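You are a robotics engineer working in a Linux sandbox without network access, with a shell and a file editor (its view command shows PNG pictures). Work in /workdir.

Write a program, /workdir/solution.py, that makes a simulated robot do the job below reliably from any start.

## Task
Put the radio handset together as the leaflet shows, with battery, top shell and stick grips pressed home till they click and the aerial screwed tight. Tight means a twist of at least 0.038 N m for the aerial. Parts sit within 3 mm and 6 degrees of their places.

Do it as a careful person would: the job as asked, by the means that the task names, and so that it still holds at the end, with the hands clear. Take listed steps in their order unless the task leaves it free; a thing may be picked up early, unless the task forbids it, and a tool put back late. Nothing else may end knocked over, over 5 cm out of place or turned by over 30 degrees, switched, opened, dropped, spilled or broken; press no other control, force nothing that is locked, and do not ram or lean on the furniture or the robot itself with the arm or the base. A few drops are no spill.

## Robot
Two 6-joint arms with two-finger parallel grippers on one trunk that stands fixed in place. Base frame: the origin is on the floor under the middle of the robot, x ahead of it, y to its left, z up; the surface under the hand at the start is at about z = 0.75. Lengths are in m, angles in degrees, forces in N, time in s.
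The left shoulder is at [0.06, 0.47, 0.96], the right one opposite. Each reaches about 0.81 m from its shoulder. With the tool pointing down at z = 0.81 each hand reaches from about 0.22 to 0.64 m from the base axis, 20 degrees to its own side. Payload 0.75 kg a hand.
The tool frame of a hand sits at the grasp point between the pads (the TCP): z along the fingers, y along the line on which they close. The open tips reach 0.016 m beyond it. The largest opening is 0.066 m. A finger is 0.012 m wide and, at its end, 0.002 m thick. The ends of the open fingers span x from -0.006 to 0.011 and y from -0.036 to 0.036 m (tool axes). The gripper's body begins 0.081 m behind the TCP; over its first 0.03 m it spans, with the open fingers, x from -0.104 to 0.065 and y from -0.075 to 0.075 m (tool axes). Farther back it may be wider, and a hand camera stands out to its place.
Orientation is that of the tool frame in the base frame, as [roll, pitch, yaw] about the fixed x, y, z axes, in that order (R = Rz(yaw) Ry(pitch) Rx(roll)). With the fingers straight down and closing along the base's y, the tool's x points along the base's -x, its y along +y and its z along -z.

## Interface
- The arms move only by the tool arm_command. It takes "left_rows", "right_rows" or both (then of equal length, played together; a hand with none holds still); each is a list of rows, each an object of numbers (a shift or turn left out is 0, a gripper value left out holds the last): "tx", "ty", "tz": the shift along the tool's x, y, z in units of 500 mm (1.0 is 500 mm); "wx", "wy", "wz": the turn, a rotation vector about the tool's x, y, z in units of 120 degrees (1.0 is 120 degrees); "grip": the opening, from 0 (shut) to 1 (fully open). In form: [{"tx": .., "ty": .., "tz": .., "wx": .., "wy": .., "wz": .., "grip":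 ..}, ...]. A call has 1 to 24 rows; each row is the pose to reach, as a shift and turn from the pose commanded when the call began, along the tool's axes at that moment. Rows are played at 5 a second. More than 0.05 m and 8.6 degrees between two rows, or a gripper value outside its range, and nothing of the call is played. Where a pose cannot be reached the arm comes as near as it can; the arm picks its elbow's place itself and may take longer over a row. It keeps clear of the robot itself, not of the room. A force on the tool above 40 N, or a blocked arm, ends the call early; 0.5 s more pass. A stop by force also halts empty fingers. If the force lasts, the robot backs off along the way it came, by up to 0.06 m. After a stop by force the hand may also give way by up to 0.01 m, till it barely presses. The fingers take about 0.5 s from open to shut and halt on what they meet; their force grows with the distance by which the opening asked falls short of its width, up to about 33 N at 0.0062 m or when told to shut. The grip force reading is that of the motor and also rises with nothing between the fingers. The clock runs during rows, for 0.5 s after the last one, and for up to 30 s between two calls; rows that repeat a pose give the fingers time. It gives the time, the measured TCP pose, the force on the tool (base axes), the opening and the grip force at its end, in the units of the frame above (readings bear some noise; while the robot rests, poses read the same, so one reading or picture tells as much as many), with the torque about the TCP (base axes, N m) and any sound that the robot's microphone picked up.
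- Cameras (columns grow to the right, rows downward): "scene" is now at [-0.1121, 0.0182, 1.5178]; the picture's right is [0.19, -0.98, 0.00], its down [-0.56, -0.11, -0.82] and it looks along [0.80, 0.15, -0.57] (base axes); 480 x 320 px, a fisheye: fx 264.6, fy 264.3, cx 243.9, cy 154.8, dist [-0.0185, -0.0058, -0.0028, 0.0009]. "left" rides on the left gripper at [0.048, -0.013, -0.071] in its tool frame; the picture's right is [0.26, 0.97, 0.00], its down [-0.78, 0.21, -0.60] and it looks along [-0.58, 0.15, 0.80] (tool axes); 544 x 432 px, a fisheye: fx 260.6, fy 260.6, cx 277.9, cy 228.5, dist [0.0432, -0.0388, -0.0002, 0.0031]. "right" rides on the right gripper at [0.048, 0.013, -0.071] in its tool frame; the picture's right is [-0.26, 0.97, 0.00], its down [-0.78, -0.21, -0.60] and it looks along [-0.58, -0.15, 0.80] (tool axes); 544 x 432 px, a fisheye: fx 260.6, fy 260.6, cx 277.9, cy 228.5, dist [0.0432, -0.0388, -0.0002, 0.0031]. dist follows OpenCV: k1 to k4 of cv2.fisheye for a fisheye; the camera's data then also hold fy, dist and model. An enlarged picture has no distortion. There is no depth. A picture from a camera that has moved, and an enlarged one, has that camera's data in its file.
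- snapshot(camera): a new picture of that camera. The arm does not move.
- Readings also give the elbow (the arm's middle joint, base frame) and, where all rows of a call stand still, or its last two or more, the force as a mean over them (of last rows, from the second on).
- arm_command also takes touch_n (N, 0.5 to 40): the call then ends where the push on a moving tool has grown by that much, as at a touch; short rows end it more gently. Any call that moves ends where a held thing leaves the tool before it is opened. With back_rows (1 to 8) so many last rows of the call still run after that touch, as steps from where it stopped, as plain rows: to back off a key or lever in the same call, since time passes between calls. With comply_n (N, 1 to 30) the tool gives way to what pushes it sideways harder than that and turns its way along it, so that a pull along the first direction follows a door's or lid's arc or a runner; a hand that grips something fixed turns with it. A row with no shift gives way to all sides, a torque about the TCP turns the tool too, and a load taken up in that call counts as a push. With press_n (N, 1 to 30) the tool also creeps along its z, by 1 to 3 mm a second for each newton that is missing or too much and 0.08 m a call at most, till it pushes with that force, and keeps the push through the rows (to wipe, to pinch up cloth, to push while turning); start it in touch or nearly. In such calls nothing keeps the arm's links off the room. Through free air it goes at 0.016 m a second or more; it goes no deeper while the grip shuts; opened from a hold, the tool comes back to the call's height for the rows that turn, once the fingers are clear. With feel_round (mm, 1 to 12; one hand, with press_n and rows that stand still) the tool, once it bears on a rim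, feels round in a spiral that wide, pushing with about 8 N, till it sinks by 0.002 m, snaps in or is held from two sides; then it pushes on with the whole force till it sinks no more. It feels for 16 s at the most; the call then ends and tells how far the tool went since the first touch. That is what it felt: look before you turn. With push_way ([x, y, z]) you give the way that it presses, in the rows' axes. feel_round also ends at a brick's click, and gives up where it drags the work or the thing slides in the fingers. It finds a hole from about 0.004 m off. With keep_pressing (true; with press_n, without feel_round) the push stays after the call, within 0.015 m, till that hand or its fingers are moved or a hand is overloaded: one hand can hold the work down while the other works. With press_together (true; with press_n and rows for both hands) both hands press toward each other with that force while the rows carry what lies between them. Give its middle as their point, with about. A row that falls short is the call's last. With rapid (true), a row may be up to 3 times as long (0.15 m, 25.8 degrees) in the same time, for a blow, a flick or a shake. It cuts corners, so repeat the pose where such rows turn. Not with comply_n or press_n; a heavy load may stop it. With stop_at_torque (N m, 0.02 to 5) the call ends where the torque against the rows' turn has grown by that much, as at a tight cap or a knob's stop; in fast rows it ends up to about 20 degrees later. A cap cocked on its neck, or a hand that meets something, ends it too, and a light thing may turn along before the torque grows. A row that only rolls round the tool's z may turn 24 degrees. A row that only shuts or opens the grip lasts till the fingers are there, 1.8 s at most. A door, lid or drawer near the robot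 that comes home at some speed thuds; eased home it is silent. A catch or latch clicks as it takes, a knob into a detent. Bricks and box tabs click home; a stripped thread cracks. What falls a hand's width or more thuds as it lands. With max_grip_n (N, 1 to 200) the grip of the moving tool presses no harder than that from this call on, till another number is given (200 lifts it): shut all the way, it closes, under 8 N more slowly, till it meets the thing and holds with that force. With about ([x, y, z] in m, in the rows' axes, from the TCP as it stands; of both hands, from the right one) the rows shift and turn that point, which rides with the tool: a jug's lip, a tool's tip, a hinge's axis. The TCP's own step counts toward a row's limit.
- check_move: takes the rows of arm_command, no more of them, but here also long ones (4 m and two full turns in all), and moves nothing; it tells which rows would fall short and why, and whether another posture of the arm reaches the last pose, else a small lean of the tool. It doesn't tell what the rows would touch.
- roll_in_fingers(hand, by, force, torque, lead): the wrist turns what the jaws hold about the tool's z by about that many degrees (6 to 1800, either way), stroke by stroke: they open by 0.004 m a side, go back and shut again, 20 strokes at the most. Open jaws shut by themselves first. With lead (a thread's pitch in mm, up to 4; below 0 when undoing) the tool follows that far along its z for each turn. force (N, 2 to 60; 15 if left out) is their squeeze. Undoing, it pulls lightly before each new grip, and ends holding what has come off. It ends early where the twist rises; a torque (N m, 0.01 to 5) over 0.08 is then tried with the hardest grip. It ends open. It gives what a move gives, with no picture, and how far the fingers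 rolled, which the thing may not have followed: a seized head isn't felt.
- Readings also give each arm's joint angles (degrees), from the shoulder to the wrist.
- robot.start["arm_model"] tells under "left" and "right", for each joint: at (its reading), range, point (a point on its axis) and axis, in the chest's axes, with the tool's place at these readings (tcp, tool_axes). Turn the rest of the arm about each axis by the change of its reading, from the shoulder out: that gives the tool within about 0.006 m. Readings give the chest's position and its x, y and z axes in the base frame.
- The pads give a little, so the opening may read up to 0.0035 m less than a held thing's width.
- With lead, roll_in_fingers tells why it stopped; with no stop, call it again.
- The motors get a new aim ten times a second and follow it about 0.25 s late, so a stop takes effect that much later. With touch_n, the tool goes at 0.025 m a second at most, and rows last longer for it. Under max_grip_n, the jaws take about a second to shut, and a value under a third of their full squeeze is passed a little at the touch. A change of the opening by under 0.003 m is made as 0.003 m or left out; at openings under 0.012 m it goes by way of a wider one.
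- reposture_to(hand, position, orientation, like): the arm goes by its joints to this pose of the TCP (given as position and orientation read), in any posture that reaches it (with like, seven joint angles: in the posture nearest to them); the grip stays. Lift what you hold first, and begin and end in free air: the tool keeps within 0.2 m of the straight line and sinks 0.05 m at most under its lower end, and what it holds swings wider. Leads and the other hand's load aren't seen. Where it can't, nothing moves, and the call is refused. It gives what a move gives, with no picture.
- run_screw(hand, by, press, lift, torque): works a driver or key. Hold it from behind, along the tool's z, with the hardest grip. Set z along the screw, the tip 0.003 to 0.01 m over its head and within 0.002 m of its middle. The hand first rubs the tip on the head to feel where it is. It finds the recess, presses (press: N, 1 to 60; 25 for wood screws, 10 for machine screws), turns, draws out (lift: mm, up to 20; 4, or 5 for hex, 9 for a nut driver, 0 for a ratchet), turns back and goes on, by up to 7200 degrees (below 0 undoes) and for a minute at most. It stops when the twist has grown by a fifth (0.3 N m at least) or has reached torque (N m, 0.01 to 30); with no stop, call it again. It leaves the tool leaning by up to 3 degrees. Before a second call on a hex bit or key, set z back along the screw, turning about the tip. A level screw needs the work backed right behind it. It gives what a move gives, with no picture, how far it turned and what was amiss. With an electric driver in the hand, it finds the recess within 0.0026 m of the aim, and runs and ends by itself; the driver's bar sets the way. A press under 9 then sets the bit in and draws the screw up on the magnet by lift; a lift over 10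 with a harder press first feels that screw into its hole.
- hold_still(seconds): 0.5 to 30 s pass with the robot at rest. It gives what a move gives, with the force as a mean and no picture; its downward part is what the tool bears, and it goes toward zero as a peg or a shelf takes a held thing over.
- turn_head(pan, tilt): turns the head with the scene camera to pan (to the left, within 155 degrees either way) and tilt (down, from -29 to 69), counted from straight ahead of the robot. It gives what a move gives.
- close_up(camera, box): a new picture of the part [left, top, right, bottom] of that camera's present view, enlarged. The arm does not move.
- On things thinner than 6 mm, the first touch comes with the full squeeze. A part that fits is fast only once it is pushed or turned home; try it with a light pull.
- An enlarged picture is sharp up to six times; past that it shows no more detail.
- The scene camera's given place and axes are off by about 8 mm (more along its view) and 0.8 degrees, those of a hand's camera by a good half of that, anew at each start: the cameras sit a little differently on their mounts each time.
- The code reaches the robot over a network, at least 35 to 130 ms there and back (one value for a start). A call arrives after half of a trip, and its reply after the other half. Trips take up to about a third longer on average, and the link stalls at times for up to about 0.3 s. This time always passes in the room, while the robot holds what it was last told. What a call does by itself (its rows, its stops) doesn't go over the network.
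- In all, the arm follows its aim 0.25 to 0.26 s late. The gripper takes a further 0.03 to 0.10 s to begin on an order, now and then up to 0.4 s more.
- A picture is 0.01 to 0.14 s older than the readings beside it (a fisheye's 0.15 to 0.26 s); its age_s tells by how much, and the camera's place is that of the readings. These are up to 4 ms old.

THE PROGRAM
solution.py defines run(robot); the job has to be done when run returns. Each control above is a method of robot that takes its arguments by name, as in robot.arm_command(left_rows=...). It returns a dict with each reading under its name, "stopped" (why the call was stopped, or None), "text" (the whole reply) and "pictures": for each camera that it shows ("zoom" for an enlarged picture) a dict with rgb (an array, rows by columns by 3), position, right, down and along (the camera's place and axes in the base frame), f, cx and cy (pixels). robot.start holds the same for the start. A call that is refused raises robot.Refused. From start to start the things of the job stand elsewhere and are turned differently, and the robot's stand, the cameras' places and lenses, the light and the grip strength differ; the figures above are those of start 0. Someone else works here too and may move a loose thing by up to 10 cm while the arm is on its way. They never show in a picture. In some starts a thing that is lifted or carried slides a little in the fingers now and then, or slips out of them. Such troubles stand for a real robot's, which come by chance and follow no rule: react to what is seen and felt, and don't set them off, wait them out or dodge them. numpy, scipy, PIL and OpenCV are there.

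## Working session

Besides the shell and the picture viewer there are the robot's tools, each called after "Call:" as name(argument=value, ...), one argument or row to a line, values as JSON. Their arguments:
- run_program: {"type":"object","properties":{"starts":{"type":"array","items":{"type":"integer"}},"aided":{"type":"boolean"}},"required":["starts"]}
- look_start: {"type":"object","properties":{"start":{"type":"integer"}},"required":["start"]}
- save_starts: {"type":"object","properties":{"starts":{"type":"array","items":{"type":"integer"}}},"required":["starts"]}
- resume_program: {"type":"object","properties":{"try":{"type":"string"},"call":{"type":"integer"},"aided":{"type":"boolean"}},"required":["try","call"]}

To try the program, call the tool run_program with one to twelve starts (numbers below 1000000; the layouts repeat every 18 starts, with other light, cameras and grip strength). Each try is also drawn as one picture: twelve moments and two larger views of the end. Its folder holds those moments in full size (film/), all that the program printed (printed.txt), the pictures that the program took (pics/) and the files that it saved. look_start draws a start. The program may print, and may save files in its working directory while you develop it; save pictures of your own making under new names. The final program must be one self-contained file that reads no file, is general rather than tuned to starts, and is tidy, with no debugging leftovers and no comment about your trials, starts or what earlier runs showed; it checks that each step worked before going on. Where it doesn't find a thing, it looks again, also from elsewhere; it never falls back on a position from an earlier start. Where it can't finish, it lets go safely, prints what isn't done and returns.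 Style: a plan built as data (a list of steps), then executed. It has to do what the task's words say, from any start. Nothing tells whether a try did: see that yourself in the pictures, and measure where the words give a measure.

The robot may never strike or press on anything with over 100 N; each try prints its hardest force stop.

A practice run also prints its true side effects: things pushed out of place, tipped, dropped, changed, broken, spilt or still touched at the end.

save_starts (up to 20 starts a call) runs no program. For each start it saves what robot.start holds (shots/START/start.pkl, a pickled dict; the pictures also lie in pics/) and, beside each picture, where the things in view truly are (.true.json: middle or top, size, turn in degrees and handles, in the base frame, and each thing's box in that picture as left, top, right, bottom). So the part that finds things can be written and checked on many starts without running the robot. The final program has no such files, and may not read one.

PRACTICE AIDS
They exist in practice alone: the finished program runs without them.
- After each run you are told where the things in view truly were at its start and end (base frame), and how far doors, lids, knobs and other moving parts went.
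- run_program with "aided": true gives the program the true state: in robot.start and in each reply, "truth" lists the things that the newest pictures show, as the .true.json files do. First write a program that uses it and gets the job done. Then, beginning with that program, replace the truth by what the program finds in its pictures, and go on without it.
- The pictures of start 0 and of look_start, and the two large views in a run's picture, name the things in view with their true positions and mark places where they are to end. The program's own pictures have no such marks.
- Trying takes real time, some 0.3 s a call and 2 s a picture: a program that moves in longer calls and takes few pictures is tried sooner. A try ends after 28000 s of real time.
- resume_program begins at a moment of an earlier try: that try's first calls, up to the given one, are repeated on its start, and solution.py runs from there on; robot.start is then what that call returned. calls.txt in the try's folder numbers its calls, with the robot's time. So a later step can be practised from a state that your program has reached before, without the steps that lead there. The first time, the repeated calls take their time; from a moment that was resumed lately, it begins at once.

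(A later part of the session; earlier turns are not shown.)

```bash
cd /workdir/dev; cat job.py
```

```text
from world import *


# ---------------------------------------------------------------- the plan

@dataclass(frozen=True)
class Step:
    """One step of the leaflet. Lengths are in mm."""
    part: str
    action: str             # lay, click or screw
    seat: tuple             # where the middle of the part's underside belongs, in the lower shell's axes
    entry: float            # how far over the seat the part first meets the handset
    top: tuple = None       # where the fingertips press or turn it, in its own axes
    spread: float = 0.0     # how far apart the fingertips are then
    aside: float = 0.0      # how far aside a part is first held that would hide the handset

    @property
    def place(self):
        return pose(np.array(self.seat) * MM)

    @property
    def slack(self):
        """How far over its seat a part that is home may seem to be."""
        return min(0.55 * self.entry, 2.5) * MM


PLAN = [
    Step("battery", "click", (0, 48.5, 3.2), 4.1, (0, -2, 17), 10),
    Step("circuit board", "lay", (0, -21, 10.8), 5.9),
    Step("lamp button", "lay", (0, -21, 14.9), 6.2),
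    Step("top shell", "click", (0, 0, 13.7), 9.3, (0, -21, 13.6), 36, 45),
    Step("first stick grip", "click", (0, 2, 32), 8, (0, 0, 18), 3),
    Step("second stick grip", "click", (0, -44, 32), 8, (0, 0, 18), 3),
    Step("aerial", "lay", (0, -69, 31.5), 4),
    Step("aerial", "screw", (0, -69, 28.5), 2.8, (0, 0, 113.3), 18),
]


# ---------------------------------------------------------------- handling

DITHERS = np.array([(0, 0, 0), (0, 0, 0), (1, 0, 0), (-1, 0, 0), (0, 1, 0), (0, -1, 0), (0, 0, 0), (0, 0, 0)]) * 0.6 * MM
TIP, HALF_TIP = np.array([3.2, 0, 17]) * MM, np.array([4.3, 0, 0]) * MM
ON_AXIS = np.array([0, 0, 9.5]) * MM
BEAD = bead_shape()
THREAD, STROKES = 4 * 360, (240,) * 6 + (120,) * 4


def astray(part, seat, T):
    """How far the part at pose T is beside and over its seat, and by how many degrees it is turned."""
    off = gap(seat, T)
    angle = math.acos(min(seat[:3, 2] @ T[:3, 2], 1)) if part.is_round else np.linalg.norm(off[3:])
    return np.linalg.norm(off[:2]), off[2], math.degrees(angle)


class Hand:
    """An arm at work on the bench."""

    def __init__(self, arm, bench):
        self.arm, self.bench = arm, bench
        self.rest = pose((0.23, 0.49 if arm.side == "left" else -0.49, 1.05), DOWN)
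        self.part = self.held = self.width = self.handset = None

    # ------------------------------------------------------------ moving

    def follow(self, path, learn=True):
        arm = self.arm
        if not arm.follow(path, learn):
            if self.part is None or self.holding():
                arm.barred.append(path[-1])
            raise Failure(f"the arm was stopped on its way ({arm.rig.readings['stopped'] or 'out of reach'})")

    def travel(self, goal, lowest=0.0, learn=True):
        points = np.r_[BODY, finger_points(self.arm.opening), carry(self.held, self.part.cloud) if self.part else np.zeros((0, 3))]
        self.follow(route(self.arm, goal, self.bench.relief(self.part), points, lowest), learn)

    def go(self, goal, pace=0.3):
        self.follow(self.arm.line(goal, pace))

    def close_in(self, goal, point, tolerance):
        for _ in range(3):
            if np.linalg.norm(self.arm.miss(goal, point)) > tolerance:
                self.arm.nudge(goal, point)

    def park(self):
        if np.linalg.norm(gap(self.arm.tool, self.rest)[:3]) > 0.05:
            self.travel(self.rest, 0.95, learn=False)
        self.arm.anchor()

    def postures(self, target, spin):
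        """Turns of the tool that lean more and more toward the shoulder, with the last joint at about spin."""
        outward = unit((target - self.arm.linkage.shoulder) * (1, 1, 0))
        heading = math.degrees(math.atan2(outward[1], outward[0]))
        return [rpy(yaw=heading) @ rpy(0, -lean, 0) @ rpy(yaw=spin) @ DOWN for lean in range(0, 50, 2)]

    def overhead(self, target, point, spin=0):
        """The cost and the tool's pose for bringing a point of the tool frame to the target as upright as can be."""
        tools = np.array([pose(target - R @ point, R) for R in self.postures(target, spin)])
        costs = strain(self.arm, tools) + strain(self.arm, raised(np.eye(4), 0.015) @ tools) + (np.arange(len(tools)) / 4) ** 2
        return costs.min(), tools[costs.argmin()]

    def viewpoint(self, target, distance, spin=0, slant=-0.35):
        """The easiest pose for the arm from which its camera has the target in view."""
        point = carry(self.arm.mount, distance * unit((0, slant, 1)))
        tools = np.array([pose(target - R @ point, R) for R in self.postures(target, spin)])
        return tools[(strain(self.arm, tools) + 0.04 * np.arange(len(tools))).argmin()]

    # ------------------------------------------------------------ looking

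    def screens(self):
        """What the hand hides from its own camera."""
        tool = self.arm.tool
        return [(fingers_shape(self.arm.reading("width") + 0.001), tool, 0.001)] + ([(self.part.shape, tool @ self.held, 0.001)] if self.part else [])

    def calibrate(self):
        """Find where the camera sits from the fingers, and the errors of the arm's readings from views of the handset."""
        arm, bench = self.arm, self.bench
        arm.opening, shots = 0.03, []
        for spin, distance in ((0, 0.24), (75, 0.2), (-75, 0.2), (0, 0.18)):
            self.travel(self.viewpoint(carry(bench.fixture, (0, 0, 0.01)), distance, spin), 0.93)
            if not arm.sightings:
                self.find_fingers()
            shot = arm.look(carry(bench.fixture, block((-0.06, 0.06), (-0.11, 0.11), (0,))), 20)
            seen, share, _ = locate(bench.handset(), bench.fixture, [shot], self.screens(), 0.035, (-5, -2.5, 0, 2.5, 5), (0.94, 1, 1.06), belief(20, 4))
            if share > 0.4:
                arm.calibrate(seen, bench.fixture)
                shot.T = bench.fixture @ inv(seen) @ shot.T
                shots.append(shot)
        if len(arm.sightings) < 2:
            raise Failure("the hand's camera does not find the handset")
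        arm.wood, self.handset = wood_colour(shots, bench.fixture), bench.fixture

    def find_fingers(self):
        arm = self.arm
        fingers, tool = fingers_shape(arm.reading("width")), arm.tool
        shot = arm.look(carry(tool, fingers.points), 25)
        seen, share, _ = locate(fingers, tool, [shot], reach=0.012, stiffness=belief(5, 0.4))
        if share > 0.4:
            arm.mount = inv(seen) @ shot.T

    def scan(self, part, spot):
        """Look for the part round a spot of the table."""
        self.travel(self.viewpoint(spot, 0.26), 0.95)
        shot = self.arm.look(spot + block((-0.12, 0.12), (-0.12, 0.12), (0,)))
        self.bench.find(part, [shot], self.arm.look)

    def sight(self, part, guess, reach):
        """Where the hand's camera sees a part that lies near the guess."""
        shot = self.arm.look(carry(guess, part.corners), 12 + 2000 * reach)
        stands = abs(guess[2, 2]) > 0.999
        rolls = (0,) if part.is_round and stands else (-6, 0, 6) if stands or part.overhangs or reach < 0.01 else range(-24, 25, 8)
        stiffness = about_vertical(belief((15, 15, 6), 0.2 if stands and part.is_round else 3, 15), guess)
        seen, share, _ = locate(part.shape, guess, [shot], self.screens(), reach, rolls, (0.94, 1, 1.06), stiffness)
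        rivals = self.bench.sightings(part, [shot], self.bench.ground()) if reach > 0.01 and len(part.rests) > 1 else []
        for score, T in [(score, T) for score, T in rivals if part.apart(T, seen) < 0.03][:1]:
            if score > max(0.45, share * 0.9) and T[:3, 2] @ seen[:3, 2] < (0.9 if part.is_round else 0.985):
                part.pose = part.squared(levelled(part, T))
                raise Failure(f"the {part.name} lies otherwise than it seemed")
        if part.is_round and abs(part.pose[2, 3] - seen[2, 3]) < 0.005:
            seen = slid(seen if stands else part.squared(seen), shot.T[:3, 3], 0.6 * (part.pose[2, 3] - seen[2, 3]))
        if share + min(shows(part, seen, shot), 0.3) < 0.7:
            part.pose = None
            raise Failure(f"the {part.name} is not where it was")
        if back_to_front(part, seen, shot):
            part.pose = part.reversed(seen)
            raise Failure(f"the {part.name} lies the other way round")
        return seen

    def regard(self, shots):
        """Find where the held part is in the fingers. A round part looks much the same nearer or farther, so it keeps its distance unless it has slid."""
        part, tool, fingers = self.part, self.arm.tool, self.screens()[:1]
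        guess = tool @ self.held
        fit = locate(part.shape, guess, shots, fingers, 0.004, stiffness=belief((1, 2, 2), 3))
        if part.is_round:
            steady = locate(part.shape, guess, shots, fingers, 0.002, stiffness=across_sight(guess, shots[0], 0.5))
            fit = steady if steady[1] > fit[1] - 0.1 else fit
        if fit[1] < (0.42 if part.is_round else 0.55):
            swings = [tool @ pose(PAD, rpy(0, angle)) @ pose(-PAD) @ self.held for angle in (0, -10, 10, -22, 22)]
            swung = max((locate(part.shape, T, shots, fingers, 0.012, stiffness=belief((1, 6, 6), 8)) for T in swings), key=lambda f: f[1])
            fit = swung if swung[1] > fit[1] + 0.08 else fit
        if fit[1] < 0.3 or not self.holding():
            raise Failure(f"the {part.name} has slipped in the fingers")
        self.held = inv(tool) @ fit[0]

    def find_handset(self, shot, screens, point, reach, without=None):
        """Update where the handset is, near a point of it, unless it is all but hidden. The shell has the last word, not its blocks."""
        bench, level = self.bench, self.bench.fixture[:3, :3]
        whole, shell = bench.handset(without), bench.handset(without, blocks=False)
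        guess = pose(carry(self.handset, point) - level @ point, level)
        if len(seen_edges(whole, guess, shot, screens)[0]) < 100:
            seen, share, _ = locate(whole, self.handset, [shot], screens, 0.002, stiffness=belief((1, 1, 0.3), 0.03, 0.1))
            self.handset = seen if share > 0.55 else self.handset
            return
        for reach in (reach, 0.02):
            seen = locate(whole, guess, [shot], screens, reach, stiffness=belief(5, 0.03, 0.5))[0]
            seen, share, _ = refine(whole, seen, [shot], screens, guess, belief(5, 0.7), (2.5, 1.2, 0.9))
            if share > 0.4:
                self.handset = refine(shell, seen, [shot], screens + [(bench.blocks, seen, 0)], seen, belief((0.5, 0.5, 0.05), 0.03, 0.3), (2, 1.2, 0.9))[0]
                return
        raise Failure("the hand's camera does not find the handset")

    def look_at_seat(self, part, step, T):
        """A picture of the seat and of the lower end of the part at pose T, and for a tall part another of all of it."""
        low = part.corners[:, 2] < 0.04
        around = carry(self.handset @ step.place, block((-0.04, 0.04), (-0.045, 0.045), (0,)))
        near = self.arm.look(np.r_[carry(T, part.corners[low]), around], 10)
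        return [near] if low.all() else [near, self.arm.look(carry(T, part.corners), 10)]

    def watch(self, step, reach=0.003):
        """Find the held part in the fingers and the handset under it. Returns how far astray the part is."""
        arm = self.arm
        shots = self.look_at_seat(self.part, step, arm.tool @ self.held)
        self.regard(shots)
        self.find_handset(shots[0], self.screens(), step.place[:3, 3], reach)
        return astray(self.part, self.handset @ step.place, arm.tool @ self.held)

    def check(self, part, step):
        """How far astray the part is that lies in or near its seat."""
        seat = self.handset @ step.place
        shots = self.look_at_seat(part, step, seat)
        self.find_handset(shots[0], self.screens() + [(part.shape, seat, 0.001)], step.place[:3, 3], 0.006, part)
        seat, screens = self.handset @ step.place, self.screens() + [(self.bench.handset(part), self.handset, -0.0005)]
        seen, share, _ = locate(part.shape, seat, shots, screens, 0.006, stiffness=belief((0.1, 0.1, 4) if part.is_round else 3, 3))
        return astray(part, seat, seen) if share > 0.35 and not back_to_front(part, seen, shots[0]) else (np.inf,) * 3

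    def inspect(self, part, step, spin=0):
        """Check the part from the side."""
        self.travel(self.viewpoint(carry(self.bench.fixture @ step.place, part.centre), 0.17, spin, 0.1), 0.9)
        return self.check(part, step)

    # ------------------------------------------------------------ carrying

    def holding(self):
        return self.part is not None and self.arm.reading("width") > 0.0012

    def pick(self, part, move):
        arm = self.arm
        hold, height = inv(part.pose) @ move.pick, approach_height(part, part.pose)
        arm.opening, self.width = pick_opening(move.width), move.width
        self.travel(raised(move.pick, height), 0.93)
        seen = self.sight(part, part.pose, 0.02)
        for lower in (height - 0.018, 0.015) if height > 0.06 else (height - 0.018,):
            self.go(raised(seen @ hold, lower), 0.4)
            seen = self.sight(part, seen, 0.005)
        self.go(seen @ hold, 0.25)
        self.close_in(seen @ hold, PAD, 0.0012)
        if not -0.005 < arm.grip(0) - move.width < 0.002:
            part.pose = None
            arm.grip(pick_opening(move.width))
            raise Failure(f"the fingers did not close on the {part.name}")
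        self.part, self.held, part.pose = part, inv(arm.tool) @ seen, seen
        if part.is_round:
            across = self.held[1, :3]
            self.held = self.held @ pose(R=about(2, math.atan2(across[1], across[0])))
        self.go(raised(arm.tool, height))

    def tool_for(self, goal):
        """The tool's pose that brings the held part to the goal; a round part keeps its turn about its axis."""
        if self.part.is_round:
            now = self.arm.tool @ self.held
            goal = pose(goal[:3, 3], turn(np.cross(now[:3, 2], goal[:3, 2])) @ now[:3, :3])
        tool = goal @ inv(self.held)
        room = self.bench.relief(self.part).room(tool, finger_points(self.arm.reading("width")), 0)
        if room < -0.003 or not np.isfinite(strain(self.arm, tool)) or abs(self.arm.joints_for(tool)[5] - self.arm.q[5]) > 1:
            raise Failure(f"the {self.part.name} is held too awkwardly")
        return tool

    def release(self):
        part, arm = self.part, self.arm
        part.pose = part.squared(arm.tool @ self.held)
        arm.grip(release_opening(self.width))
        self.part = self.held = None
        self.go(raised(arm.tool, approach_height(part, part.pose)))

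    def set_down(self, goal, place):
        """Lower the held part onto the board with the tool at place. It comes to rest at goal."""
        arm, part = self.arm, self.part
        self.travel(raised(place, 0.02))
        self.regard([arm.look(carry(arm.tool @ self.held, part.corners), 20)])
        point = carry(self.held, part.centre)
        tool = raised(place, self.bench.fixture[2, 3] - carry(place @ self.held, part.corners)[:, 2].min())
        self.go(raised(tool, 0.004))
        arm.lower(point, 0.0015 - arm.miss(tool, point)[2])
        self.release()
        part.pose = goal

    def put_aside(self):
        """Set the held part down on the board, just as it is held."""
        part, relief = self.part, self.bench.relief(self.part)
        rests = rest_poses(part, self.bench.fixture, relief)
        found = [grasps(self.arm, part, inv(self.held)[None], T, relief, 0.04, release_opening(self.width)) for T in rests]
        cost, goal, place = min(((c[0], T, tools[0]) for T, (c, tools) in zip(rests, found)), key=lambda f: f[0], default=(np.inf,) * 3)
        if not np.isfinite(cost):
            raise Failure(f"there is no room to set the {part.name} down")
        self.set_down(goal, place)

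    def drop_low(self):
        """Let go of whatever is held, just over the near side of the board."""
        arm = self.arm
        tool = self.overhead(carry(self.bench.fixture, (-0.09, 0, 0)), TIP)[1]
        points = np.r_[finger_points(arm.opening), carry(self.held, self.part.cloud)]
        self.travel(raised(tool, 0.004 - self.bench.relief(self.part).room(tool, points, 1)))
        self.release()

    def clear_away(self):
        """Leave things safe after a failure, and take the hand out of the way."""
        arm, part = self.arm, self.part
        arm.relax()
        for let_go in (self.put_aside, self.drop_low):
            with contextlib.suppress(Failure):
                if self.holding():
                    let_go()
        if part:
            part.pose, self.part, self.held = None, None, None
        if arm.opening < 0.003:
            arm.grip(arm.reading("width") + 0.012)
        for _ in range(3):
            with contextlib.suppress(Failure):
                self.park()

    # ------------------------------------------------------------ fitting

    def push_till_click(self, point, forces):
        """Bear down harder and harder until it clicks or the hand gives way."""
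        arm, q, clicks = self.arm, self.arm.q, self.arm.rig.clicks
        for force in forces:
            if not arm.push(q, point, [force] * 3) or arm.rig.clicks > clicks or arm.miss(arm.tool_at(q), point)[2] > 0.005:
                break
        arm.relax()

    def insert(self, step, move):
        """Bring the held part into its seat. Returns whether it clicked."""
        arm, entry, clicks = self.arm, step.entry * MM, self.arm.rig.clicks
        if step.aside:
            self.travel(raised(move.place, entry + 0.03) @ pose((0, -math.copysign(step.aside * MM, arm.mount[1, 3]), 0)))
            self.watch(step, 0.012)
        self.travel(raised(move.place, entry + 0.02))
        for height, reach in ((0.008, 0.012), (0.004, 0.004)):
            self.watch(step, reach)
            self.go(raised(self.tool_for(self.handset @ step.place), entry + height))
        for dither in DITHERS:
            self.watch(step)
            goal, point = shifted(self.tool_for(self.handset @ step.place), dither), self.held[:3, 3]
            arm.steer(raised(goal, entry - 0.0005), point, 0.0004)
            arm.lower(point, -arm.miss(raised(goal, entry - 0.003), point)[2])
            if arm.miss(goal, point)[2] < 0.0015 - entry:
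                arm.push(arm.q, point, [6, 9, 9])
            if arm.miss(goal, point)[2] > 0.0012 - entry:
                arm.nudge(goal, point, False)
            beside, over, _ = self.watch(step)
            if beside < 0.002 and over < entry - 0.0015 or beside < 0.0012 and over < entry + 0.003 and step.action == "click":
                if arm.rig.clicks == clicks:
                    self.push_till_click(point, range(16, 37, 4) if step.action == "click" else (8,))
                beside, over, _ = self.watch(step)
                if arm.rig.clicks > clicks or beside < 0.002 and over < entry - (0.0015 if step.action == "click" else 0.003):
                    return arm.rig.clicks > clicks
            if self.part.is_round:
                self.held = inv(arm.tool) @ slid(arm.tool @ self.held, arm.camera[:3, 3], 0.7 * np.clip(entry - over, -0.003, 0.003))
            self.go(raised(self.tool_for(self.handset @ step.place), entry + 0.004))
        raise Failure(f"the {self.part.name} does not go into its place")

    def press_home(self, part, step):
        """Press on a part that lies in its guides with the fingertips. Returns whether it clicked."""
        arm, clicks = self.arm, self.arm.rig.clicks
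        holds = np.array([hold_at(step.top, heading, lean, TIP - np.clip(lean / 5, -1, 1) * HALF_TIP) for heading in (0, 180) for lean in range(-30, 31, 5)])
        costs, tools = grasps(arm, part, holds, self.handset @ step.place, self.bench.relief(part), 0.02, step.spread * MM, True)
        hold, arm.opening = inv(self.handset @ step.place) @ tools[costs.argmin()], step.spread * MM
        self.travel(raised(tools[costs.argmin()], 0.025))
        over = min(self.check(part, step)[1], step.entry * MM)
        ready, point = raised(self.handset @ step.place @ hold, over + 0.003), carry(inv(hold), np.array(step.top) * MM)
        self.go(ready, 0.25)
        self.close_in(ready, point, 0.001)
        arm.lower(point, 0.004)
        self.push_till_click(point, range(12, 41, 4))
        self.go(raised(arm.tool, 0.04))
        return arm.rig.clicks > clicks

    def find_bead(self, guess, reach, stroke):
        """Where the aerial's bead is: the crossing of the lines of sight to it from both ends of a stroke."""
        arm, across, feet = self.arm, np.zeros((3, 3)), np.zeros(3)
        for angle in (stroke / 2, -stroke / 2):
            arm.spin(angle)
            shot = arm.look(guess + (reach + 0.006) * block(*[(-1, 1)] * 3), 0)
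            seen, share, _ = locate(BEAD, pose(guess), [shot], self.screens(), reach, stiffness=across_sight(pose(guess), shot, 10))
            if share < 0.35:
                raise Failure("the top of the aerial is not to be seen")
            sight = unit(seen[:3, 3] - shot.T[:3, 3])
            flat = np.eye(3) - np.outer(sight, sight)
            across, feet = across + flat, feet + flat @ seen[:3, 3]
        return np.linalg.solve(across, feet)

    def straddle(self, step, rise):
        """Bring the open fingers down on both sides of the bead, which is about rise over its place. Returns where it is."""
        arm, bead = self.arm, carry(self.handset @ step.place, np.array(step.top) * MM) + rise * UP
        arm.opening = step.spread * MM
        self.travel(raised(self.overhead(bead, ON_AXIS, STROKES[0] / 2)[1], 0.02))
        bead = self.find_bead(bead, 0.009, STROKES[0])
        self.go(shifted(arm.tool, bead - carry(arm.tool, ON_AXIS)), 0.25)
        return bead

    def stroke(self, step, bead, angle):
        """Take the bead on the last joint's axis and turn it. Once it is tight, the fingers slip round it. Returns where it is."""
        arm, bead = self.arm, self.find_bead(bead, 0.005, angle)
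        goal = shifted(arm.tool, bead - carry(arm.tool, ON_AXIS))
        for _ in range(3):
            if abs(arm.miss(goal, ON_AXIS)[2]) > 0.002:
                arm.lower(ON_AXIS, -arm.miss(goal, ON_AXIS)[2], True)
            arm.steer(goal, ON_AXIS, 0.0008)
            if abs(arm.miss(goal, ON_AXIS)[2]) < 0.0035:
                break
        gripped = arm.grip(0) > 0.0036 and arm.spin(angle / 2, 12) and arm.reading("width") > 0.0036
        arm.grip(step.spread * MM)
        if not gripped:
            raise Failure("the fingers have lost the top of the aerial")
        return bead


# ---------------------------------------------------------------- the job

class Job:
    ATTEMPTS = 10

    def __init__(self, robot):
        self.rig = Rig(robot)
        self.bench = Bench(self.rig)
        self.hands = {arm: Hand(arm, self.bench) for arm in self.rig.arms}
        self.done, self.clicked, self.presses, self.strokes = [], set(), 0, 0

    def prepare(self):
        """Take the hands out of the view and find the board."""
        for hand in self.hands.values():
            hand.arm.follow(hand.arm.line(hand.rest), False)
        self.park()
        if not any(self.bench.find_fixture(pan, tilt) for pan, tilt in ((0, 52), (8, 46), (-8, 57), (0, 40))):
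            raise Failure("the board with the lower shell is not to be found")

    def park(self, but=None):
        for hand in self.hands.values():
            if hand is not but:
                hand.park()

    def ready(self, hand):
        self.park(but=hand)
        if hand.handset is None:
            hand.calibrate()
        return hand

    def nearest(self, target):
        """The hand that gets over the target most easily."""
        return self.ready(min(self.hands.values(), key=lambda hand: hand.overhead(target, ON_AXIS)[0] + (hand.handset is None)))

    def find(self, part):
        """Look for the part with the head, then farther out, then with the hands."""
        bench = self.bench
        self.park()
        bench.survey()
        if part.pose is None:
            bench.find(part, bench.outskirts(), bench.look)
        for y in (0, -0.18, 0.18, -0.36):
            for x in (0.05, -0.13):
                if part.pose is None:
                    spot = carry(bench.fixture, (x, y, 0))
                    self.nearest(spot).scan(part, spot)
        if part.pose is None:
            raise Failure(f"the {part.name} is not to be found")

    def bring(self, part, step):
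        """Carry the part to its seat, if need be by way of rests on the board. Returns the hand that is over it.
        A part that lies there already is left, unless it has withstood two presses."""
        bench, seat = self.bench, self.bench.fixture @ step.place
        for _ in range(4):
            self.find(part)
            if part.apart(part.pose, seat) < 0.015 and self.presses < 2:
                hand = self.nearest(seat[:3, 3])
                beside, over, angle = hand.inspect(part, step)
                if beside < 0.002 and over < (step.entry * MM if step.action == "click" else step.slack) and angle < 7:
                    return hand
            move = next_move(self.rig.arms, part, seat, step.entry * MM, bench.fixture, bench.relief(part))
            if move is None:
                part.pose = None
                raise Failure(f"no hand can take the {part.name} where it lies")
            hand = self.ready(self.hands[move.arm])
            hand.pick(part, move)
            self.presses = self.strokes = 0
            if move.last:
                clicks = self.rig.clicks
                try:
                    hand.insert(step, move)
                finally:
                    if self.rig.clicks > clicks:
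                        self.clicked.add(part)
                hand.release()
                return hand
            hand.set_down(move.goal, move.place)
        raise Failure(f"the {part.name} cannot be brought to its place")

    def confirm(self, hand, part, step, spins=(None, 0, 70)):
        """Make sure by sight that the part is in its seat, from up to three sides. None stands for where the hand is."""
        for spin in spins:
            beside, over, angle = hand.check(part, step) if spin is None else hand.inspect(part, step, spin)
            if beside < 0.002 and -0.004 < over < step.slack and angle < 4:
                return self.bench.seat(part, step.place)
        part.pose = None
        raise Failure(f"the {part.name} does not sit in its place")

    def lay(self, part, step):
        self.confirm(self.bring(part, step), part, step)

    def click(self, part, step):
        target = carry(self.bench.fixture, step.place[:3, 3])
        hand = self.nearest(target) if part in self.clicked else self.bring(part, step)
        if part not in self.clicked:
            hand = self.nearest(target)
            if not hand.press_home(part, step):
                self.presses += 1
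                raise Failure(f"the {part.name} does not click home")
            self.clicked.add(part)
        self.confirm(hand, part, step)

    def screw(self, part, step):
        """Turn the part down its four turns of thread, and on, so that the fingers slip round it in the last strokes."""
        hand = self.nearest(carry(self.bench.fixture @ step.place, np.array(step.top) * MM))
        bead = hand.straddle(step, step.entry * MM * max(1 - sum(STROKES[:self.strokes]) / THREAD, 0))
        for angle in STROKES[min(self.strokes % len(STROKES), len(STROKES) - 2):]:
            bead = hand.stroke(step, bead, angle)
            self.strokes += 1
        hand.arm.spin(0)
        hand.go(raised(hand.arm.tool, 0.025))
        self.confirm(hand, part, step)

    def review(self, part, step):
        """Make sure that the parts that were last laid in loose still sit in their places, unless this part covers them. If not, take their steps back."""
        bench, laid = self.bench, list(itertools.takewhile(lambda earlier: earlier.action == "lay", reversed(self.done)))
        if not laid or part in self.clicked:
            return
        self.find(part)
        if part not in bench.seated and part.apart(part.pose, bench.fixture @ step.place) < 0.05:
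            return
        for earlier in reversed(laid):
            hand = self.nearest(carry(bench.fixture, earlier.place[:3, 3]))
            try:
                self.confirm(hand, bench.parts[earlier.part], earlier, (0, 70, -70))
            except Failure:
                while earlier in self.done:
                    bench.unseat(bench.parts[self.done.pop().part])
                raise

    def carry_out(self, plan):
        """Do the steps in their order. After a failure the step is begun anew."""
        failures = collections.Counter()
        while len(self.done) < len(plan) and max(failures.values(), default=0) < self.ATTEMPTS:
            step = plan[len(self.done)]
            part = self.bench.parts[step.part]
            try:
                if failures[step]:
                    self.review(part, step)
                getattr(self, step.action)(part, step)
                self.done.append(step)
            except Failure as failure:
                failures[step] += 1
                print(f"{step.action} {step.part}: {failure}")
                self.clear_away()

    def clear_away(self):
        for hand in self.hands.values():
            hand.clear_away()


def run(robot):
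    job = Job(robot)
    try:
        job.prepare()
        job.carry_out(PLAN)
        job.clear_away()
    except Failure as failure:
        print(failure)
    undone = [f"{step.action} {step.part}" for step in PLAN[len(job.done):]]
    print("Not done: " + ", ".join(undone) if undone else "The handset is put together.")
```

Call:
run_program(
  starts=[505,506,509,510,511,512,521,504,507,508,513,514],
  aided=false,
)

```text
start 505: the program ran to its end; ended at 853 s after 433 calls; force stops 0; side effects: none; picture: runs/040_start505/film.png
truly, at the start (base frame, m): circuit board middle [0.4, 0.17, 0.786], turned -90.0 degrees; lamp button middle [0.501, 0.084, 0.756], turned 88.0 degrees; block battery middle [0.305, 0.21, 0.773], turned 31.0 degrees; top shell middle [0.407, -0.226, 0.771], turned -75.0 degrees; stick grip middle [0.245, 0.173, 0.773], turned -68.0 degrees; stick grip middle [0.269, -0.134, 0.773], turned -164.0 degrees; aerial middle [0.325, -0.222, 0.822], turned -90.0 degrees; lower shell middle [0.365, 0.0, 0.781], turned -90.0 degrees; handset job board middle [0.355, 0.0, 0.761], turned -90.0 degrees; artificial plant middle [0.583, -0.066, 0.781], turned -129.0 degrees; plush flower middle [0.592, -0.199, 0.768]; radio handset leaflet middle [0.612, 0.369, 0.883], turned -91.0 degrees; striped plush pig middle [0.684, -0.201, 0.776]
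truly, at the end (base frame, m): circuit board middle [0.365, -0.022, 0.789], turned -91.0 degrees; lamp button middle [0.365, -0.022, 0.788], turned 176.0 degrees; block battery middle [0.365, 0.049, 0.776], turned -90.0 degrees; top shell middle [0.365, 0.0, 0.785], turned -90.0 degrees; stick grip middle [0.365, 0.001, 0.805], turned -128.0 degrees; stick grip middle [0.365, -0.045, 0.805], turned 168.0 degrees; aerial middle [0.365, -0.069, 0.851], turned -91.0 degrees
truly, parts that move: front wheels turns from 0 (shut) to 360 (open) degrees: 0 at the start, 0 to 0 on the way, 0 at the end; drive stick turns from 0 (shut) to 25 (open) degrees: -0 at the start, -0 to -0 on the way, -0 at the end; light button slides from 0 (shut) to 3 (open) mm: -0 at the start, -0 to -0 on the way, -0 at the end
The handset is put together.

start 506: the program ran to its end; ended at 740 s after 390 calls; force stops 0; side effects: none; picture: runs/040_start506/film.png
truly, at the start (base frame, m): circuit board middle [0.4, 0.17, 0.786], turned -90.0 degrees; lamp button middle [0.417, 0.019, 0.773], turned -4.0 degrees; block battery middle [0.438, 0.092, 0.773], turned -86.0 degrees; top shell middle [0.478, -0.252, 0.767], turned 93.0 degrees; stick grip middle [0.414, -0.056, 0.773], turned 177.0 degrees; stick grip middle [0.449, -0.055, 0.773], turned -173.0 degrees; aerial middle [0.325, -0.222, 0.822], turned -90.0 degrees; lower shell middle [0.365, 0.0, 0.781], turned -90.0 degrees; handset job board middle [0.355, 0.0, 0.761], turned -90.0 degrees; artificial plant middle [0.583, -0.066, 0.781], turned -129.0 degrees; plush flower middle [0.592, -0.199, 0.768]; radio handset leaflet middle [0.602, 0.387, 0.883], turned -91.0 degrees; striped plush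 pig middle [0.684, -0.201, 0.776]
truly, at the end (base frame, m): circuit board middle [0.365, -0.02, 0.789], turned -90.0 degrees; lamp button middle [0.365, -0.02, 0.788], turned -65.0 degrees; block battery middle [0.365, 0.049, 0.776], turned -90.0 degrees; top shell middle [0.365, 0.0, 0.785], turned -90.0 degrees; stick grip middle [0.365, -0.043, 0.805], turned -137.0 degrees; stick grip middle [0.365, 0.003, 0.805], turned -158.0 degrees; aerial middle [0.365, -0.069, 0.851], turned -75.0 degrees; radio handset leaflet middle [0.602, 0.387, 0.883], turned -91.0 degrees
truly, parts that move: drive stick turns from 0 (shut) to 25 (open) degrees: -0 at the start, -0 to -0 on the way, -0 at the end; front wheels turns from 0 (shut) to 360 (open) degrees: 0 at the start, 0 to 0 on the way, 0 at the end
The handset is put together.

start 509: the program ran to its end; ended at 803 s after 428 calls; force stops 0; side effects: none; picture: runs/040_start509/film.png
truly, at the start (base frame, m): circuit board middle [0.4, 0.27, 0.786], turned -90.0 degrees; lamp button middle [0.426, 0.073, 0.773], turned -33.0 degrees; block battery middle [0.257, 0.276, 0.773], turned 45.0 degrees; top shell middle [0.43, -0.072, 0.771], turned -90.0 degrees; stick grip middle [0.251, -0.105, 0.773], turned -35.0 degrees; stick grip middle [0.278, -0.173, 0.759], turned 111.0 degrees; aerial middle [0.325, -0.122, 0.822], turned -90.0 degrees; lower shell middle [0.365, 0.1, 0.781], turned -90.0 degrees; handset job board middle [0.355, 0.1, 0.761], turned -90.0 degrees; artificial plant middle [0.583, 0.034, 0.781], turned -129.0 degrees; plush flower middle [0.592, -0.099, 0.768]; radio handset leaflet middle [0.618, 0.481, 0.883], turned -92.0 degrees
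truly, at the end (base frame, m): circuit board middle [0.365, 0.079, 0.789], turned -90.0 degrees; lamp button middle [0.365, 0.079, 0.788], turned -34.0 degrees; block battery middle [0.365, 0.149, 0.776], turned -90.0 degrees; top shell middle [0.365, 0.1, 0.785], turned -90.0 degrees; stick grip middle [0.365, 0.102, 0.805], turned -4.0 degrees; stick grip middle [0.365, 0.056, 0.805], turned 23.0 degrees; aerial middle [0.365, 0.031, 0.851], turned -64.0 degrees; radio handset leaflet middle [0.618, 0.481, 0.883], turned -92.0 degrees
truly, parts that move: drive stick turns from 0 (shut) to 25 (open) degrees: -0 at the start, -0 to -0 on the way, -0 at the end; light button slides from 0 (shut) to 3 (open) mm: -0 at the start, -0 to -0 on the way, -0 at the end; front wheels turns from 0 (shut) to 360 (open) degrees: 0 at the start, 0 to 0 on the way, 0 at the end; rear wheels turns from 0 (shut) to 360 (open) degrees: 0 at the start, 0 to 0 on the way, 0 at the end
click second stick grip: the second stick grip is not where it was
The handset is put together.

start 510: the program ran to its end; ended at 901 s after 470 calls; force stops 0; side effects: none; picture: runs/040_start510/film.png
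truly, at the start (base frame, m): circuit board middle [0.45, 0.17, 0.786], turned -90.0 degrees; block battery middle [0.329, 0.098, 0.773], turned -52.0 degrees; top shell middle [0.455, -0.215, 0.771], turned -88.0 degrees; stick grip middle [0.392, 0.194, 0.773], turned 36.0 degrees; stick grip middle [0.3, -0.204, 0.773], turned 33.0 degrees; aerial middle [0.375, -0.222, 0.822], turned -90.0 degrees; lower shell middle [0.415, 0.0, 0.781], turned -90.0 degrees; handset job board middle [0.405, 0.0, 0.761], turned -90.0 degrees; radio handset leaflet middle [0.666, 0.387, 0.883], turned -88.0 degrees; artificial plant middle [0.633, -0.066, 0.781], turned -129.0 degrees; plush flower middle [0.642, -0.199, 0.768]
truly, at the end (base frame, m): circuit board middle [0.415, -0.021, 0.789], turned -90.0 degrees; lamp button middle [0.415, -0.021, 0.788], turned 66.0 degrees; block battery middle [0.415, 0.049, 0.776], turned -90.0 degrees; top shell middle [0.415, 0.0, 0.785], turned -90.0 degrees; stick grip middle [0.415, 0.002, 0.805], turned -40.0 degrees; stick grip middle [0.415, -0.044, 0.805], turned 32.0 degrees; aerial middle [0.415, -0.069, 0.851], turned -90.0 degrees
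truly, parts that move: light button slides from 0 (shut) to 3 (open) mm: -0 at the start, -0 to -0 on the way, -0 at the end; drive stick turns from 0 (shut) to 25 (open) degrees: -0 at the start, -0 to -0 on the way, -0 at the end; front wheels turns from 0 (shut) to 360 (open) degrees: 0 at the start, 0 to 0 on the way, 0 at the end
lay circuit board: the arm was stopped on its way (stopped in row 5 (left hand): the held thing left the tool; the commanded pose is now the measured one)
lay lamp button: the lamp button is not where it was
The handset is put together.

start 511: the program ran to its end; ended at 434 s after 179 calls; force stops 0; side effects: none; picture: runs/040_start511/film.png
truly, at the start (base frame, m): circuit board middle [0.4, 0.22, 0.786], turned -90.0 degrees; lamp button middle [0.271, -0.121, 0.773], turned -163.0 degrees; block battery middle [0.269, 0.162, 0.773], turned 122.0 degrees; top shell middle [0.399, -0.223, 0.769], turned -68.0 degrees; stick grip middle [0.449, 0.008, 0.773], turned 119.0 degrees; stick grip middle [0.266, -0.243, 0.759], turned -171.0 degrees; aerial middle [0.325, -0.172, 0.822], turned -90.0 degrees; lower shell middle [0.365, 0.05, 0.781], turned -90.0 degrees; handset job board middle [0.355, 0.05, 0.761], turned -90.0 degrees; radio handset leaflet middle [0.613, 0.433, 0.883], turned -88.0 degrees; artificial plant middle [0.583, -0.016, 0.781], turned -129.0 degrees; plush flower middle [0.592, -0.149, 0.768]
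truly, at the end (base frame, m): circuit board middle [0.4, 0.22, 0.786], turned -90.0 degrees; lamp button middle [0.271, -0.121, 0.773], turned -163.0 degrees; block battery middle [0.269, 0.162, 0.773], turned 122.0 degrees; top shell middle [0.399, -0.223, 0.769], turned -68.0 degrees; stick grip middle [0.449, 0.008, 0.773], turned 119.0 degrees; stick grip middle [0.266, -0.243, 0.759], turned -171.0 degrees; aerial middle [0.325, -0.172, 0.822], turned -90.0 degrees
click battery: the fingers did not close on the battery
click battery: the fingers did not close on the battery
click battery: the fingers did not close on the battery
click battery: the fingers did not close on the battery
click battery: the fingers did not close on the battery
click battery: the fingers did not close on the battery
click battery: the fingers did not close on the battery
click battery: the fingers did not close on the battery
click battery: the fingers did not close on the battery
click battery: the fingers did not close on the battery
Not done: click battery, lay circuit board, lay lamp button, click top shell, click first stick grip, click second stick grip, lay aerial, screw aerial

start 512: the program ran to its end; ended at 564 s after 228 calls; force stops 0; side effects: none; picture: runs/040_start512/film.png
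truly, at the start (base frame, m): circuit board middle [0.4, 0.12, 0.786], turned -90.0 degrees; lamp button middle [0.446, 0.043, 0.773], turned -18.0 degrees; block battery middle [0.266, -0.08, 0.773], turned 76.0 degrees; top shell middle [0.43, -0.239, 0.771], turned 69.0 degrees; stick grip middle [0.25, 0.003, 0.773], turned -144.0 degrees; stick grip middle [0.288, -0.34, 0.759], turned -44.0 degrees; aerial middle [0.325, -0.272, 0.822], turned -90.0 degrees; lower shell middle [0.365, -0.05, 0.781], turned -90.0 degrees; handset job board middle [0.355, -0.05, 0.761], turned -90.0 degrees; plush flower middle [0.592, -0.249, 0.768]; artificial plant middle [0.583, -0.116, 0.781], turned -129.0 degrees; radio handset leaflet middle [0.61, 0.341, 0.883], turned -86.0 degrees; striped plush pig middle [0.684, -0.251, 0.776]
truly, at the end (base frame, m): circuit board middle [0.384, 0.118, 0.786], turned -66.0 degrees; lamp button middle [0.446, 0.043, 0.773], turned -18.0 degrees; block battery middle [0.365, -0.001, 0.776], turned -90.0 degrees; top shell middle [0.43, -0.239, 0.771], turned 69.0 degrees; stick grip middle [0.25, 0.003, 0.773], turned -144.0 degrees; stick grip middle [0.288, -0.34, 0.759], turned -44.0 degrees; aerial middle [0.325, -0.272, 0.822], turned -90.0 degrees
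truly, parts that move: drive stick turns from 0 (shut) to 25 (open) degrees: -0 at the start, -0 to -0 on the way, -0 at the end
lay circuit board: the fingers did not close on the circuit board
lay circuit board: the fingers did not close on the circuit board
lay circuit board: the fingers did not close on the circuit board
lay circuit board: the fingers did not close on the circuit board
lay circuit board: the fingers did not close on the circuit board
lay circuit board: the fingers did not close on the circuit board
lay circuit board: the fingers did not close on the circuit board
lay circuit board: the fingers did not close on the circuit board
lay circuit board: the fingers did not close on the circuit board
lay circuit board: the fingers did not close on the circuit board
Not done: lay circuit board, lay lamp button, click top shell, click first stick grip, click second stick grip, lay aerial, screw aerial

start 521: the program ran to its end; ended at 714 s after 363 calls; force stops 0; side effects: none; picture: runs/040_start521/film.png
truly, at the start (base frame, m): circuit board middle [0.4, 0.22, 0.786], turned -90.0 degrees; lamp button middle [0.304, -0.112, 0.773], turned -52.0 degrees; block battery middle [0.257, 0.04, 0.773], turned -95.0 degrees; top shell middle [0.413, -0.143, 0.771], turned -56.0 degrees; stick grip middle [0.278, -0.007, 0.773], turned -177.0 degrees; stick grip middle [0.373, -0.252, 0.759], turned -137.0 degrees; aerial middle [0.325, -0.172, 0.822], turned -90.0 degrees; lower shell middle [0.365, 0.05, 0.781], turned -90.0 degrees; handset job board middle [0.355, 0.05, 0.761], turned -90.0 degrees
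truly, at the end (base frame, m): circuit board middle [0.365, 0.029, 0.789], turned -90.0 degrees; lamp button middle [0.365, 0.03, 0.788], turned 25.0 degrees; block battery middle [0.365, 0.099, 0.776], turned -90.0 degrees; top shell middle [0.365, 0.05, 0.785], turned -90.0 degrees; stick grip middle [0.365, 0.052, 0.805], turned -163.0 degrees; stick grip middle [0.365, 0.006, 0.805], turned 118.0 degrees; aerial middle [0.365, -0.019, 0.851], turned -90.0 degrees
truly, parts that move: drive stick turns from 0 (shut) to 25 (open) degrees: -0 at the start, -0 to -0 on the way, -0 at the end; front wheels turns from 0 (shut) to 360 (open) degrees: 0 at the start, 0 to 0 on the way, 0 at the end; rear wheels turns from 0 (shut) to 360 (open) degrees: 0 at the start, 0 to 0 on the way, 0 at the end
The handset is put together.

start 504: the program ran to its end; ended at 1124 s after 575 calls; force stops 0; side effects: none; picture: runs/040_start504/film.png
truly, at the start (base frame, m): circuit board middle [0.4, 0.27, 0.786], turned -90.0 degrees; lamp button middle [0.435, 0.037, 0.773], turned -40.0 degrees; block battery middle [0.47, 0.216, 0.773], turned 151.0 degrees; top shell middle [0.279, 0.073, 0.771], turned -97.0 degrees; stick grip middle [0.365, -0.207, 0.759], turned -38.0 degrees; stick grip middle [0.25, -0.073, 0.773], turned 30.0 degrees; aerial middle [0.325, -0.122, 0.822], turned -90.0 degrees; lower shell middle [0.365, 0.1, 0.781], turned -90.0 degrees; handset job board middle [0.355, 0.1, 0.761], turned -90.0 degrees; plush flower middle [0.592, -0.099, 0.768]; artificial plant middle [0.583, 0.034, 0.781], turned -129.0 degrees; radio handset leaflet middle [0.638, 0.502, 0.883], turned -89.0 degrees; striped plush pig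 middle [0.684, -0.101, 0.776]
truly, at the end (base frame, m): circuit board middle [0.365, 0.079, 0.789], turned -90.0 degrees; lamp button middle [0.365, 0.079, 0.788], turned -33.0 degrees; block battery middle [0.365, 0.149, 0.776], turned -90.0 degrees; top shell middle [0.365, 0.1, 0.785], turned -90.0 degrees; stick grip middle [0.364, 0.056, 0.805], turned -86.0 degrees; stick grip middle [0.365, 0.102, 0.805], turned 56.0 degrees; aerial middle [0.365, 0.031, 0.851], turned -135.0 degrees
truly, parts that move: drive stick turns from 0 (shut) to 25 (open) degrees: -0 at the start, -0 to -0 on the way, -0 at the end; front wheels turns from 0 (shut) to 360 (open) degrees: 0 at the start, 0 to 0 on the way, 0 at the end; rear wheels turns from 0 (shut) to 360 (open) degrees: 0 at the start, 0 to 0 on the way, 0 at the end
click second stick grip: the second stick grip does not click home
click second stick grip: the second stick grip is not where it was
click second stick grip: the fingers did not close on the second stick grip
The handset is put together.

start 507: the program ran to its end; ended at 850 s after 431 calls; force stops 0; side effects: none; picture: runs/040_start507/film.png
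truly, at the start (base frame, m): circuit board middle [0.4, 0.27, 0.786], turned -90.0 degrees; lamp button middle [0.268, 0.026, 0.773], turned -175.0 degrees; block battery middle [0.461, 0.161, 0.773], turned -13.0 degrees; top shell middle [0.413, -0.193, 0.767], turned 122.0 degrees; stick grip middle [0.459, -0.087, 0.773], turned 36.0 degrees; stick grip middle [0.419, -0.046, 0.773], turned -112.0 degrees; aerial middle [0.325, -0.122, 0.822], turned -90.0 degrees; radio handset leaflet middle [0.595, 0.501, 0.883], turned -90.0 degrees; lower shell middle [0.365, 0.1, 0.781], turned -90.0 degrees; handset job board middle [0.355, 0.1, 0.761], turned -90.0 degrees; artificial plant middle [0.583, 0.034, 0.781], turned -129.0 degrees; plush flower middle [0.592, -0.099, 0.768]
truly, at the end (base frame, m): circuit board middle [0.365, 0.079, 0.789], turned -90.0 degrees; lamp button middle [0.365, 0.079, 0.788], turned -49.0 degrees; block battery middle [0.365, 0.149, 0.776], turned -91.0 degrees; top shell middle [0.365, 0.1, 0.785], turned -90.0 degrees; stick grip middle [0.365, 0.056, 0.805], turned 48.0 degrees; stick grip middle [0.365, 0.102, 0.805], turned -145.0 degrees; aerial middle [0.365, 0.031, 0.851], turned -44.0 degrees; radio handset leaflet middle [0.595, 0.501, 0.883], turned -90.0 degrees
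truly, parts that move: drive stick turns from 0 (shut) to 25 (open) degrees: -0 at the start, -0 to -0 on the way, -0 at the end; light button slides from 0 (shut) to 3 (open) mm: -0 at the start, -0 to -0 on the way, -0 at the end; rear wheels turns from 0 (shut) to 360 (open) degrees: 0 at the start, 0 to 0 on the way, 0 at the end; front wheels turns from 0 (shut) to 360 (open) degrees: 0 at the start, 0 to 0 on the way, 0 at the end
lay lamp button: the lamp button is not where it was
The handset is put together.

start 508: the program ran to its end; ended at 1202 s after 551 calls; force stops 0; side effects: none; picture: runs/040_start508/film.png
truly, at the start (base frame, m): circuit board middle [0.4, 0.27, 0.786], turned -90.0 degrees; lamp button middle [0.269, 0.007, 0.773], turned 44.0 degrees; block battery middle [0.448, 0.054, 0.773], turned 97.0 degrees; top shell middle [0.367, -0.188, 0.765], turned 169.0 degrees; stick grip middle [0.476, 0.207, 0.773], turned -39.0 degrees; stick grip middle [0.349, 0.22, 0.773], turned -63.0 degrees; aerial middle [0.325, -0.122, 0.822], turned -90.0 degrees; lower shell middle [0.365, 0.1, 0.781], turned -90.0 degrees; handset job board middle [0.355, 0.1, 0.761], turned -90.0 degrees; artificial plant middle [0.583, 0.034, 0.781], turned -129.0 degrees; radio handset leaflet middle [0.612, 0.491, 0.883], turned -85.0 degrees; plush flower middle [0.592, -0.099, 0.768]; striped plush pig middle [0.684, -0.101, 0.776]; plush puppy middle [0.74, 0.031, 0.768]
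truly, at the end (base frame, m): circuit board middle [0.365, 0.079, 0.789], turned -90.0 degrees; lamp button middle [0.365, 0.079, 0.788], turned 44.0 degrees; block battery middle [0.365, 0.149, 0.776], turned -90.0 degrees; top shell middle [0.365, 0.1, 0.785], turned -90.0 degrees; stick grip middle [0.366, 0.102, 0.805], turned -82.0 degrees; stick grip middle [0.365, 0.056, 0.805], turned -77.0 degrees; aerial middle [0.365, 0.031, 0.851], turned -90.0 degrees
truly, parts that move: light button slides from 0 (shut) to 3 (open) mm: -0 at the start, -0 to -0 on the way, -0 at the end; drive stick turns from 0 (shut) to 25 (open) degrees: -0 at the start, -0 to -0 on the way, -0 at the end; front wheels turns from 0 (shut) to 360 (open) degrees: 0 at the start, 0 to 0 on the way, 0 at the end
click battery: the arm was stopped on its way (stopped in row 17 (left hand): the held thing left the tool; the commanded pose is now the measured one)
click battery: the arm was stopped on its way (out of reach)
click battery: the arm was stopped on its way (stopped in row 9 (left hand): the held thing left the tool; the commanded pose is now the measured one)
The handset is put together.

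start 513: the program ran to its end; ended at 762 s after 410 calls; force stops 0; side effects: none; picture: runs/040_start513/film.png
truly, at the start (base frame, m): circuit board middle [0.45, 0.22, 0.786], turned -90.0 degrees; lamp button middle [0.298, -0.086, 0.773], turned 119.0 degrees; block battery middle [0.5, 0.099, 0.773], turned -132.0 degrees; top shell middle [0.481, -0.224, 0.769], turned 139.0 degrees; stick grip middle [0.32, 0.122, 0.773], turned 120.0 degrees; stick grip middle [0.288, 0.062, 0.773], turned 90.0 degrees; aerial middle [0.375, -0.172, 0.822], turned -90.0 degrees; lower shell middle [0.415, 0.05, 0.781], turned -90.0 degrees; handset job board middle [0.405, 0.05, 0.761], turned -90.0 degrees; radio handset leaflet middle [0.657, 0.428, 0.883], turned -90.0 degrees; artificial plant middle [0.633, -0.016, 0.781], turned -129.0 degrees; plush flower middle [0.642, -0.149, 0.768]
truly, at the end (base frame, m): circuit board middle [0.415, 0.03, 0.789], turned -90.0 degrees; lamp button middle [0.415, 0.03, 0.788], turned 139.0 degrees; block battery middle [0.415, 0.099, 0.776], turned -90.0 degrees; top shell middle [0.415, 0.05, 0.785], turned -90.0 degrees; stick grip middle [0.415, 0.053, 0.805], turned 134.0 degrees; stick grip middle [0.414, 0.007, 0.805], turned 104.0 degrees; aerial middle [0.415, -0.019, 0.851], turned -67.0 degrees
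truly, parts that move: drive stick turns from 0 (shut) to 25 (open) degrees: -0 at the start, -0 to -0 on the way, -0 at the end; front wheels turns from 0 (shut) to 360 (open) degrees: 0 at the start, 0 to 0 on the way, 0 at the end; rear wheels turns from 0 (shut) to 360 (open) degrees: 0 at the start, 0 to 0 on the way, 0 at the end
The handset is put together.

start 514: the program ran to its end; ended at 781 s after 415 calls; force stops 0; side effects: none; picture: runs/040_start514/film.png
truly, at the start (base frame, m): circuit board middle [0.4, 0.22, 0.786], turned -90.0 degrees; lamp button middle [0.283, -0.041, 0.773], turned 23.0 degrees; block battery middle [0.477, 0.218, 0.773], turned -29.0 degrees; top shell middle [0.45, -0.181, 0.771], turned -23.0 degrees; stick grip middle [0.279, -0.223, 0.759], turned 30.0 degrees; stick grip middle [0.424, 0.012, 0.773], turned -149.0 degrees; aerial middle [0.325, -0.172, 0.822], turned -90.0 degrees; lower shell middle [0.365, 0.05, 0.781], turned -90.0 degrees; handset job board middle [0.355, 0.05, 0.761], turned -90.0 degrees
truly, at the end (base frame, m): circuit board middle [0.365, 0.029, 0.789], turned -90.0 degrees; lamp button middle [0.365, 0.029, 0.788], turned 36.0 degrees; block battery middle [0.365, 0.099, 0.776], turned -90.0 degrees; top shell middle [0.365, 0.05, 0.785], turned -90.0 degrees; stick grip middle [0.365, 0.006, 0.805], turned -1.0 degrees; stick grip middle [0.365, 0.052, 0.805], turned -161.0 degrees; aerial middle [0.365, -0.019, 0.851], turned -75.0 degrees
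truly, parts that move: drive stick turns from 0 (shut) to 25 (open) degrees: -0 at the start, -0 to -0 on the way, -0 at the end; front wheels turns from 0 (shut) to 360 (open) degrees: 0 at the start, 0 to 0 on the way, 0 at the end; light button slides from 0 (shut) to 3 (open) mm: -0 at the start, -0 to -0 on the way, -0 at the end
The handset is put together.
```

```bash
cd /workdir; head -c 6000 runs/040_start511/printed.txt; echo ......; head -60 runs/040_start511/calls.txt | cut -c1-200
```

```text
click battery: the fingers did not close on the battery
click battery: the fingers did not close on the battery
click battery: the fingers did not close on the battery
click battery: the fingers did not close on the battery
click battery: the fingers did not close on the battery
click battery: the fingers did not close on the battery
click battery: the fingers did not close on the battery
click battery: the fingers did not close on the battery
click battery: the fingers did not close on the battery
click battery: the fingers did not close on the battery
Not done: click battery, lay circuit board, lay lamp button, click top shell, click first stick grip, click second stick grip, lay aerial, screw aerial
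......
1 3.7 s arm_command
2 8.9 s arm_command
3 9.7 s reposture_to
4 10.6 s reposture_to
5 11.9 s turn_head
6 12.0 s snapshot
7 12.1 s close_up
8 14.7 s close_up
9 14.7 s close_up
10 17.5 s close_up
11 17.6 s close_up
12 25.2 s close_up
13 33.9 s close_up
14 38.7 s close_up
15 41.0 s close_up
16 43.3 s close_up
17 45.2 s close_up
18 50.6 s close_up
19 56.8 s arm_command
20 56.9 s close_up
21 57.2 s close_up
22 64.0 s arm_command
23 64.0 s close_up
24 71.0 s arm_command
25 73.4 s arm_command
26 73.5 s close_up
27 80.3 s arm_command
28 80.4 s close_up
29 86.6 s arm_command
30 86.7 s close_up
31 91.6 s arm_command
32 91.7 s close_up
33 94.1 s arm_command
34 95.3 s arm_command
35 96.5 s arm_command
36 97.5 s arm_command
37 103.0 s arm_command
38 103.8 s arm_command
39 104.8 s arm_command
40 104.8 s close_up
41 104.9 s close_up
42 111.8 s close_up
43 122.0 s arm_command
44 122.1 s close_up
45 126.9 s arm_command
46 127.0 s close_up
47 129.4 s arm_command
48 130.6 s arm_command
49 131.7 s arm_command
50 132.7 s arm_command
51 138.3 s arm_command
52 139.0 s arm_command
53 140.0 s arm_command
54 140.1 s close_up
55 140.2 s close_up
56 147.4 s close_up
57 157.1 s arm_command
58 157.1 s close_up
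59 162.2 s arm_command
60 162.3 s close_up
```

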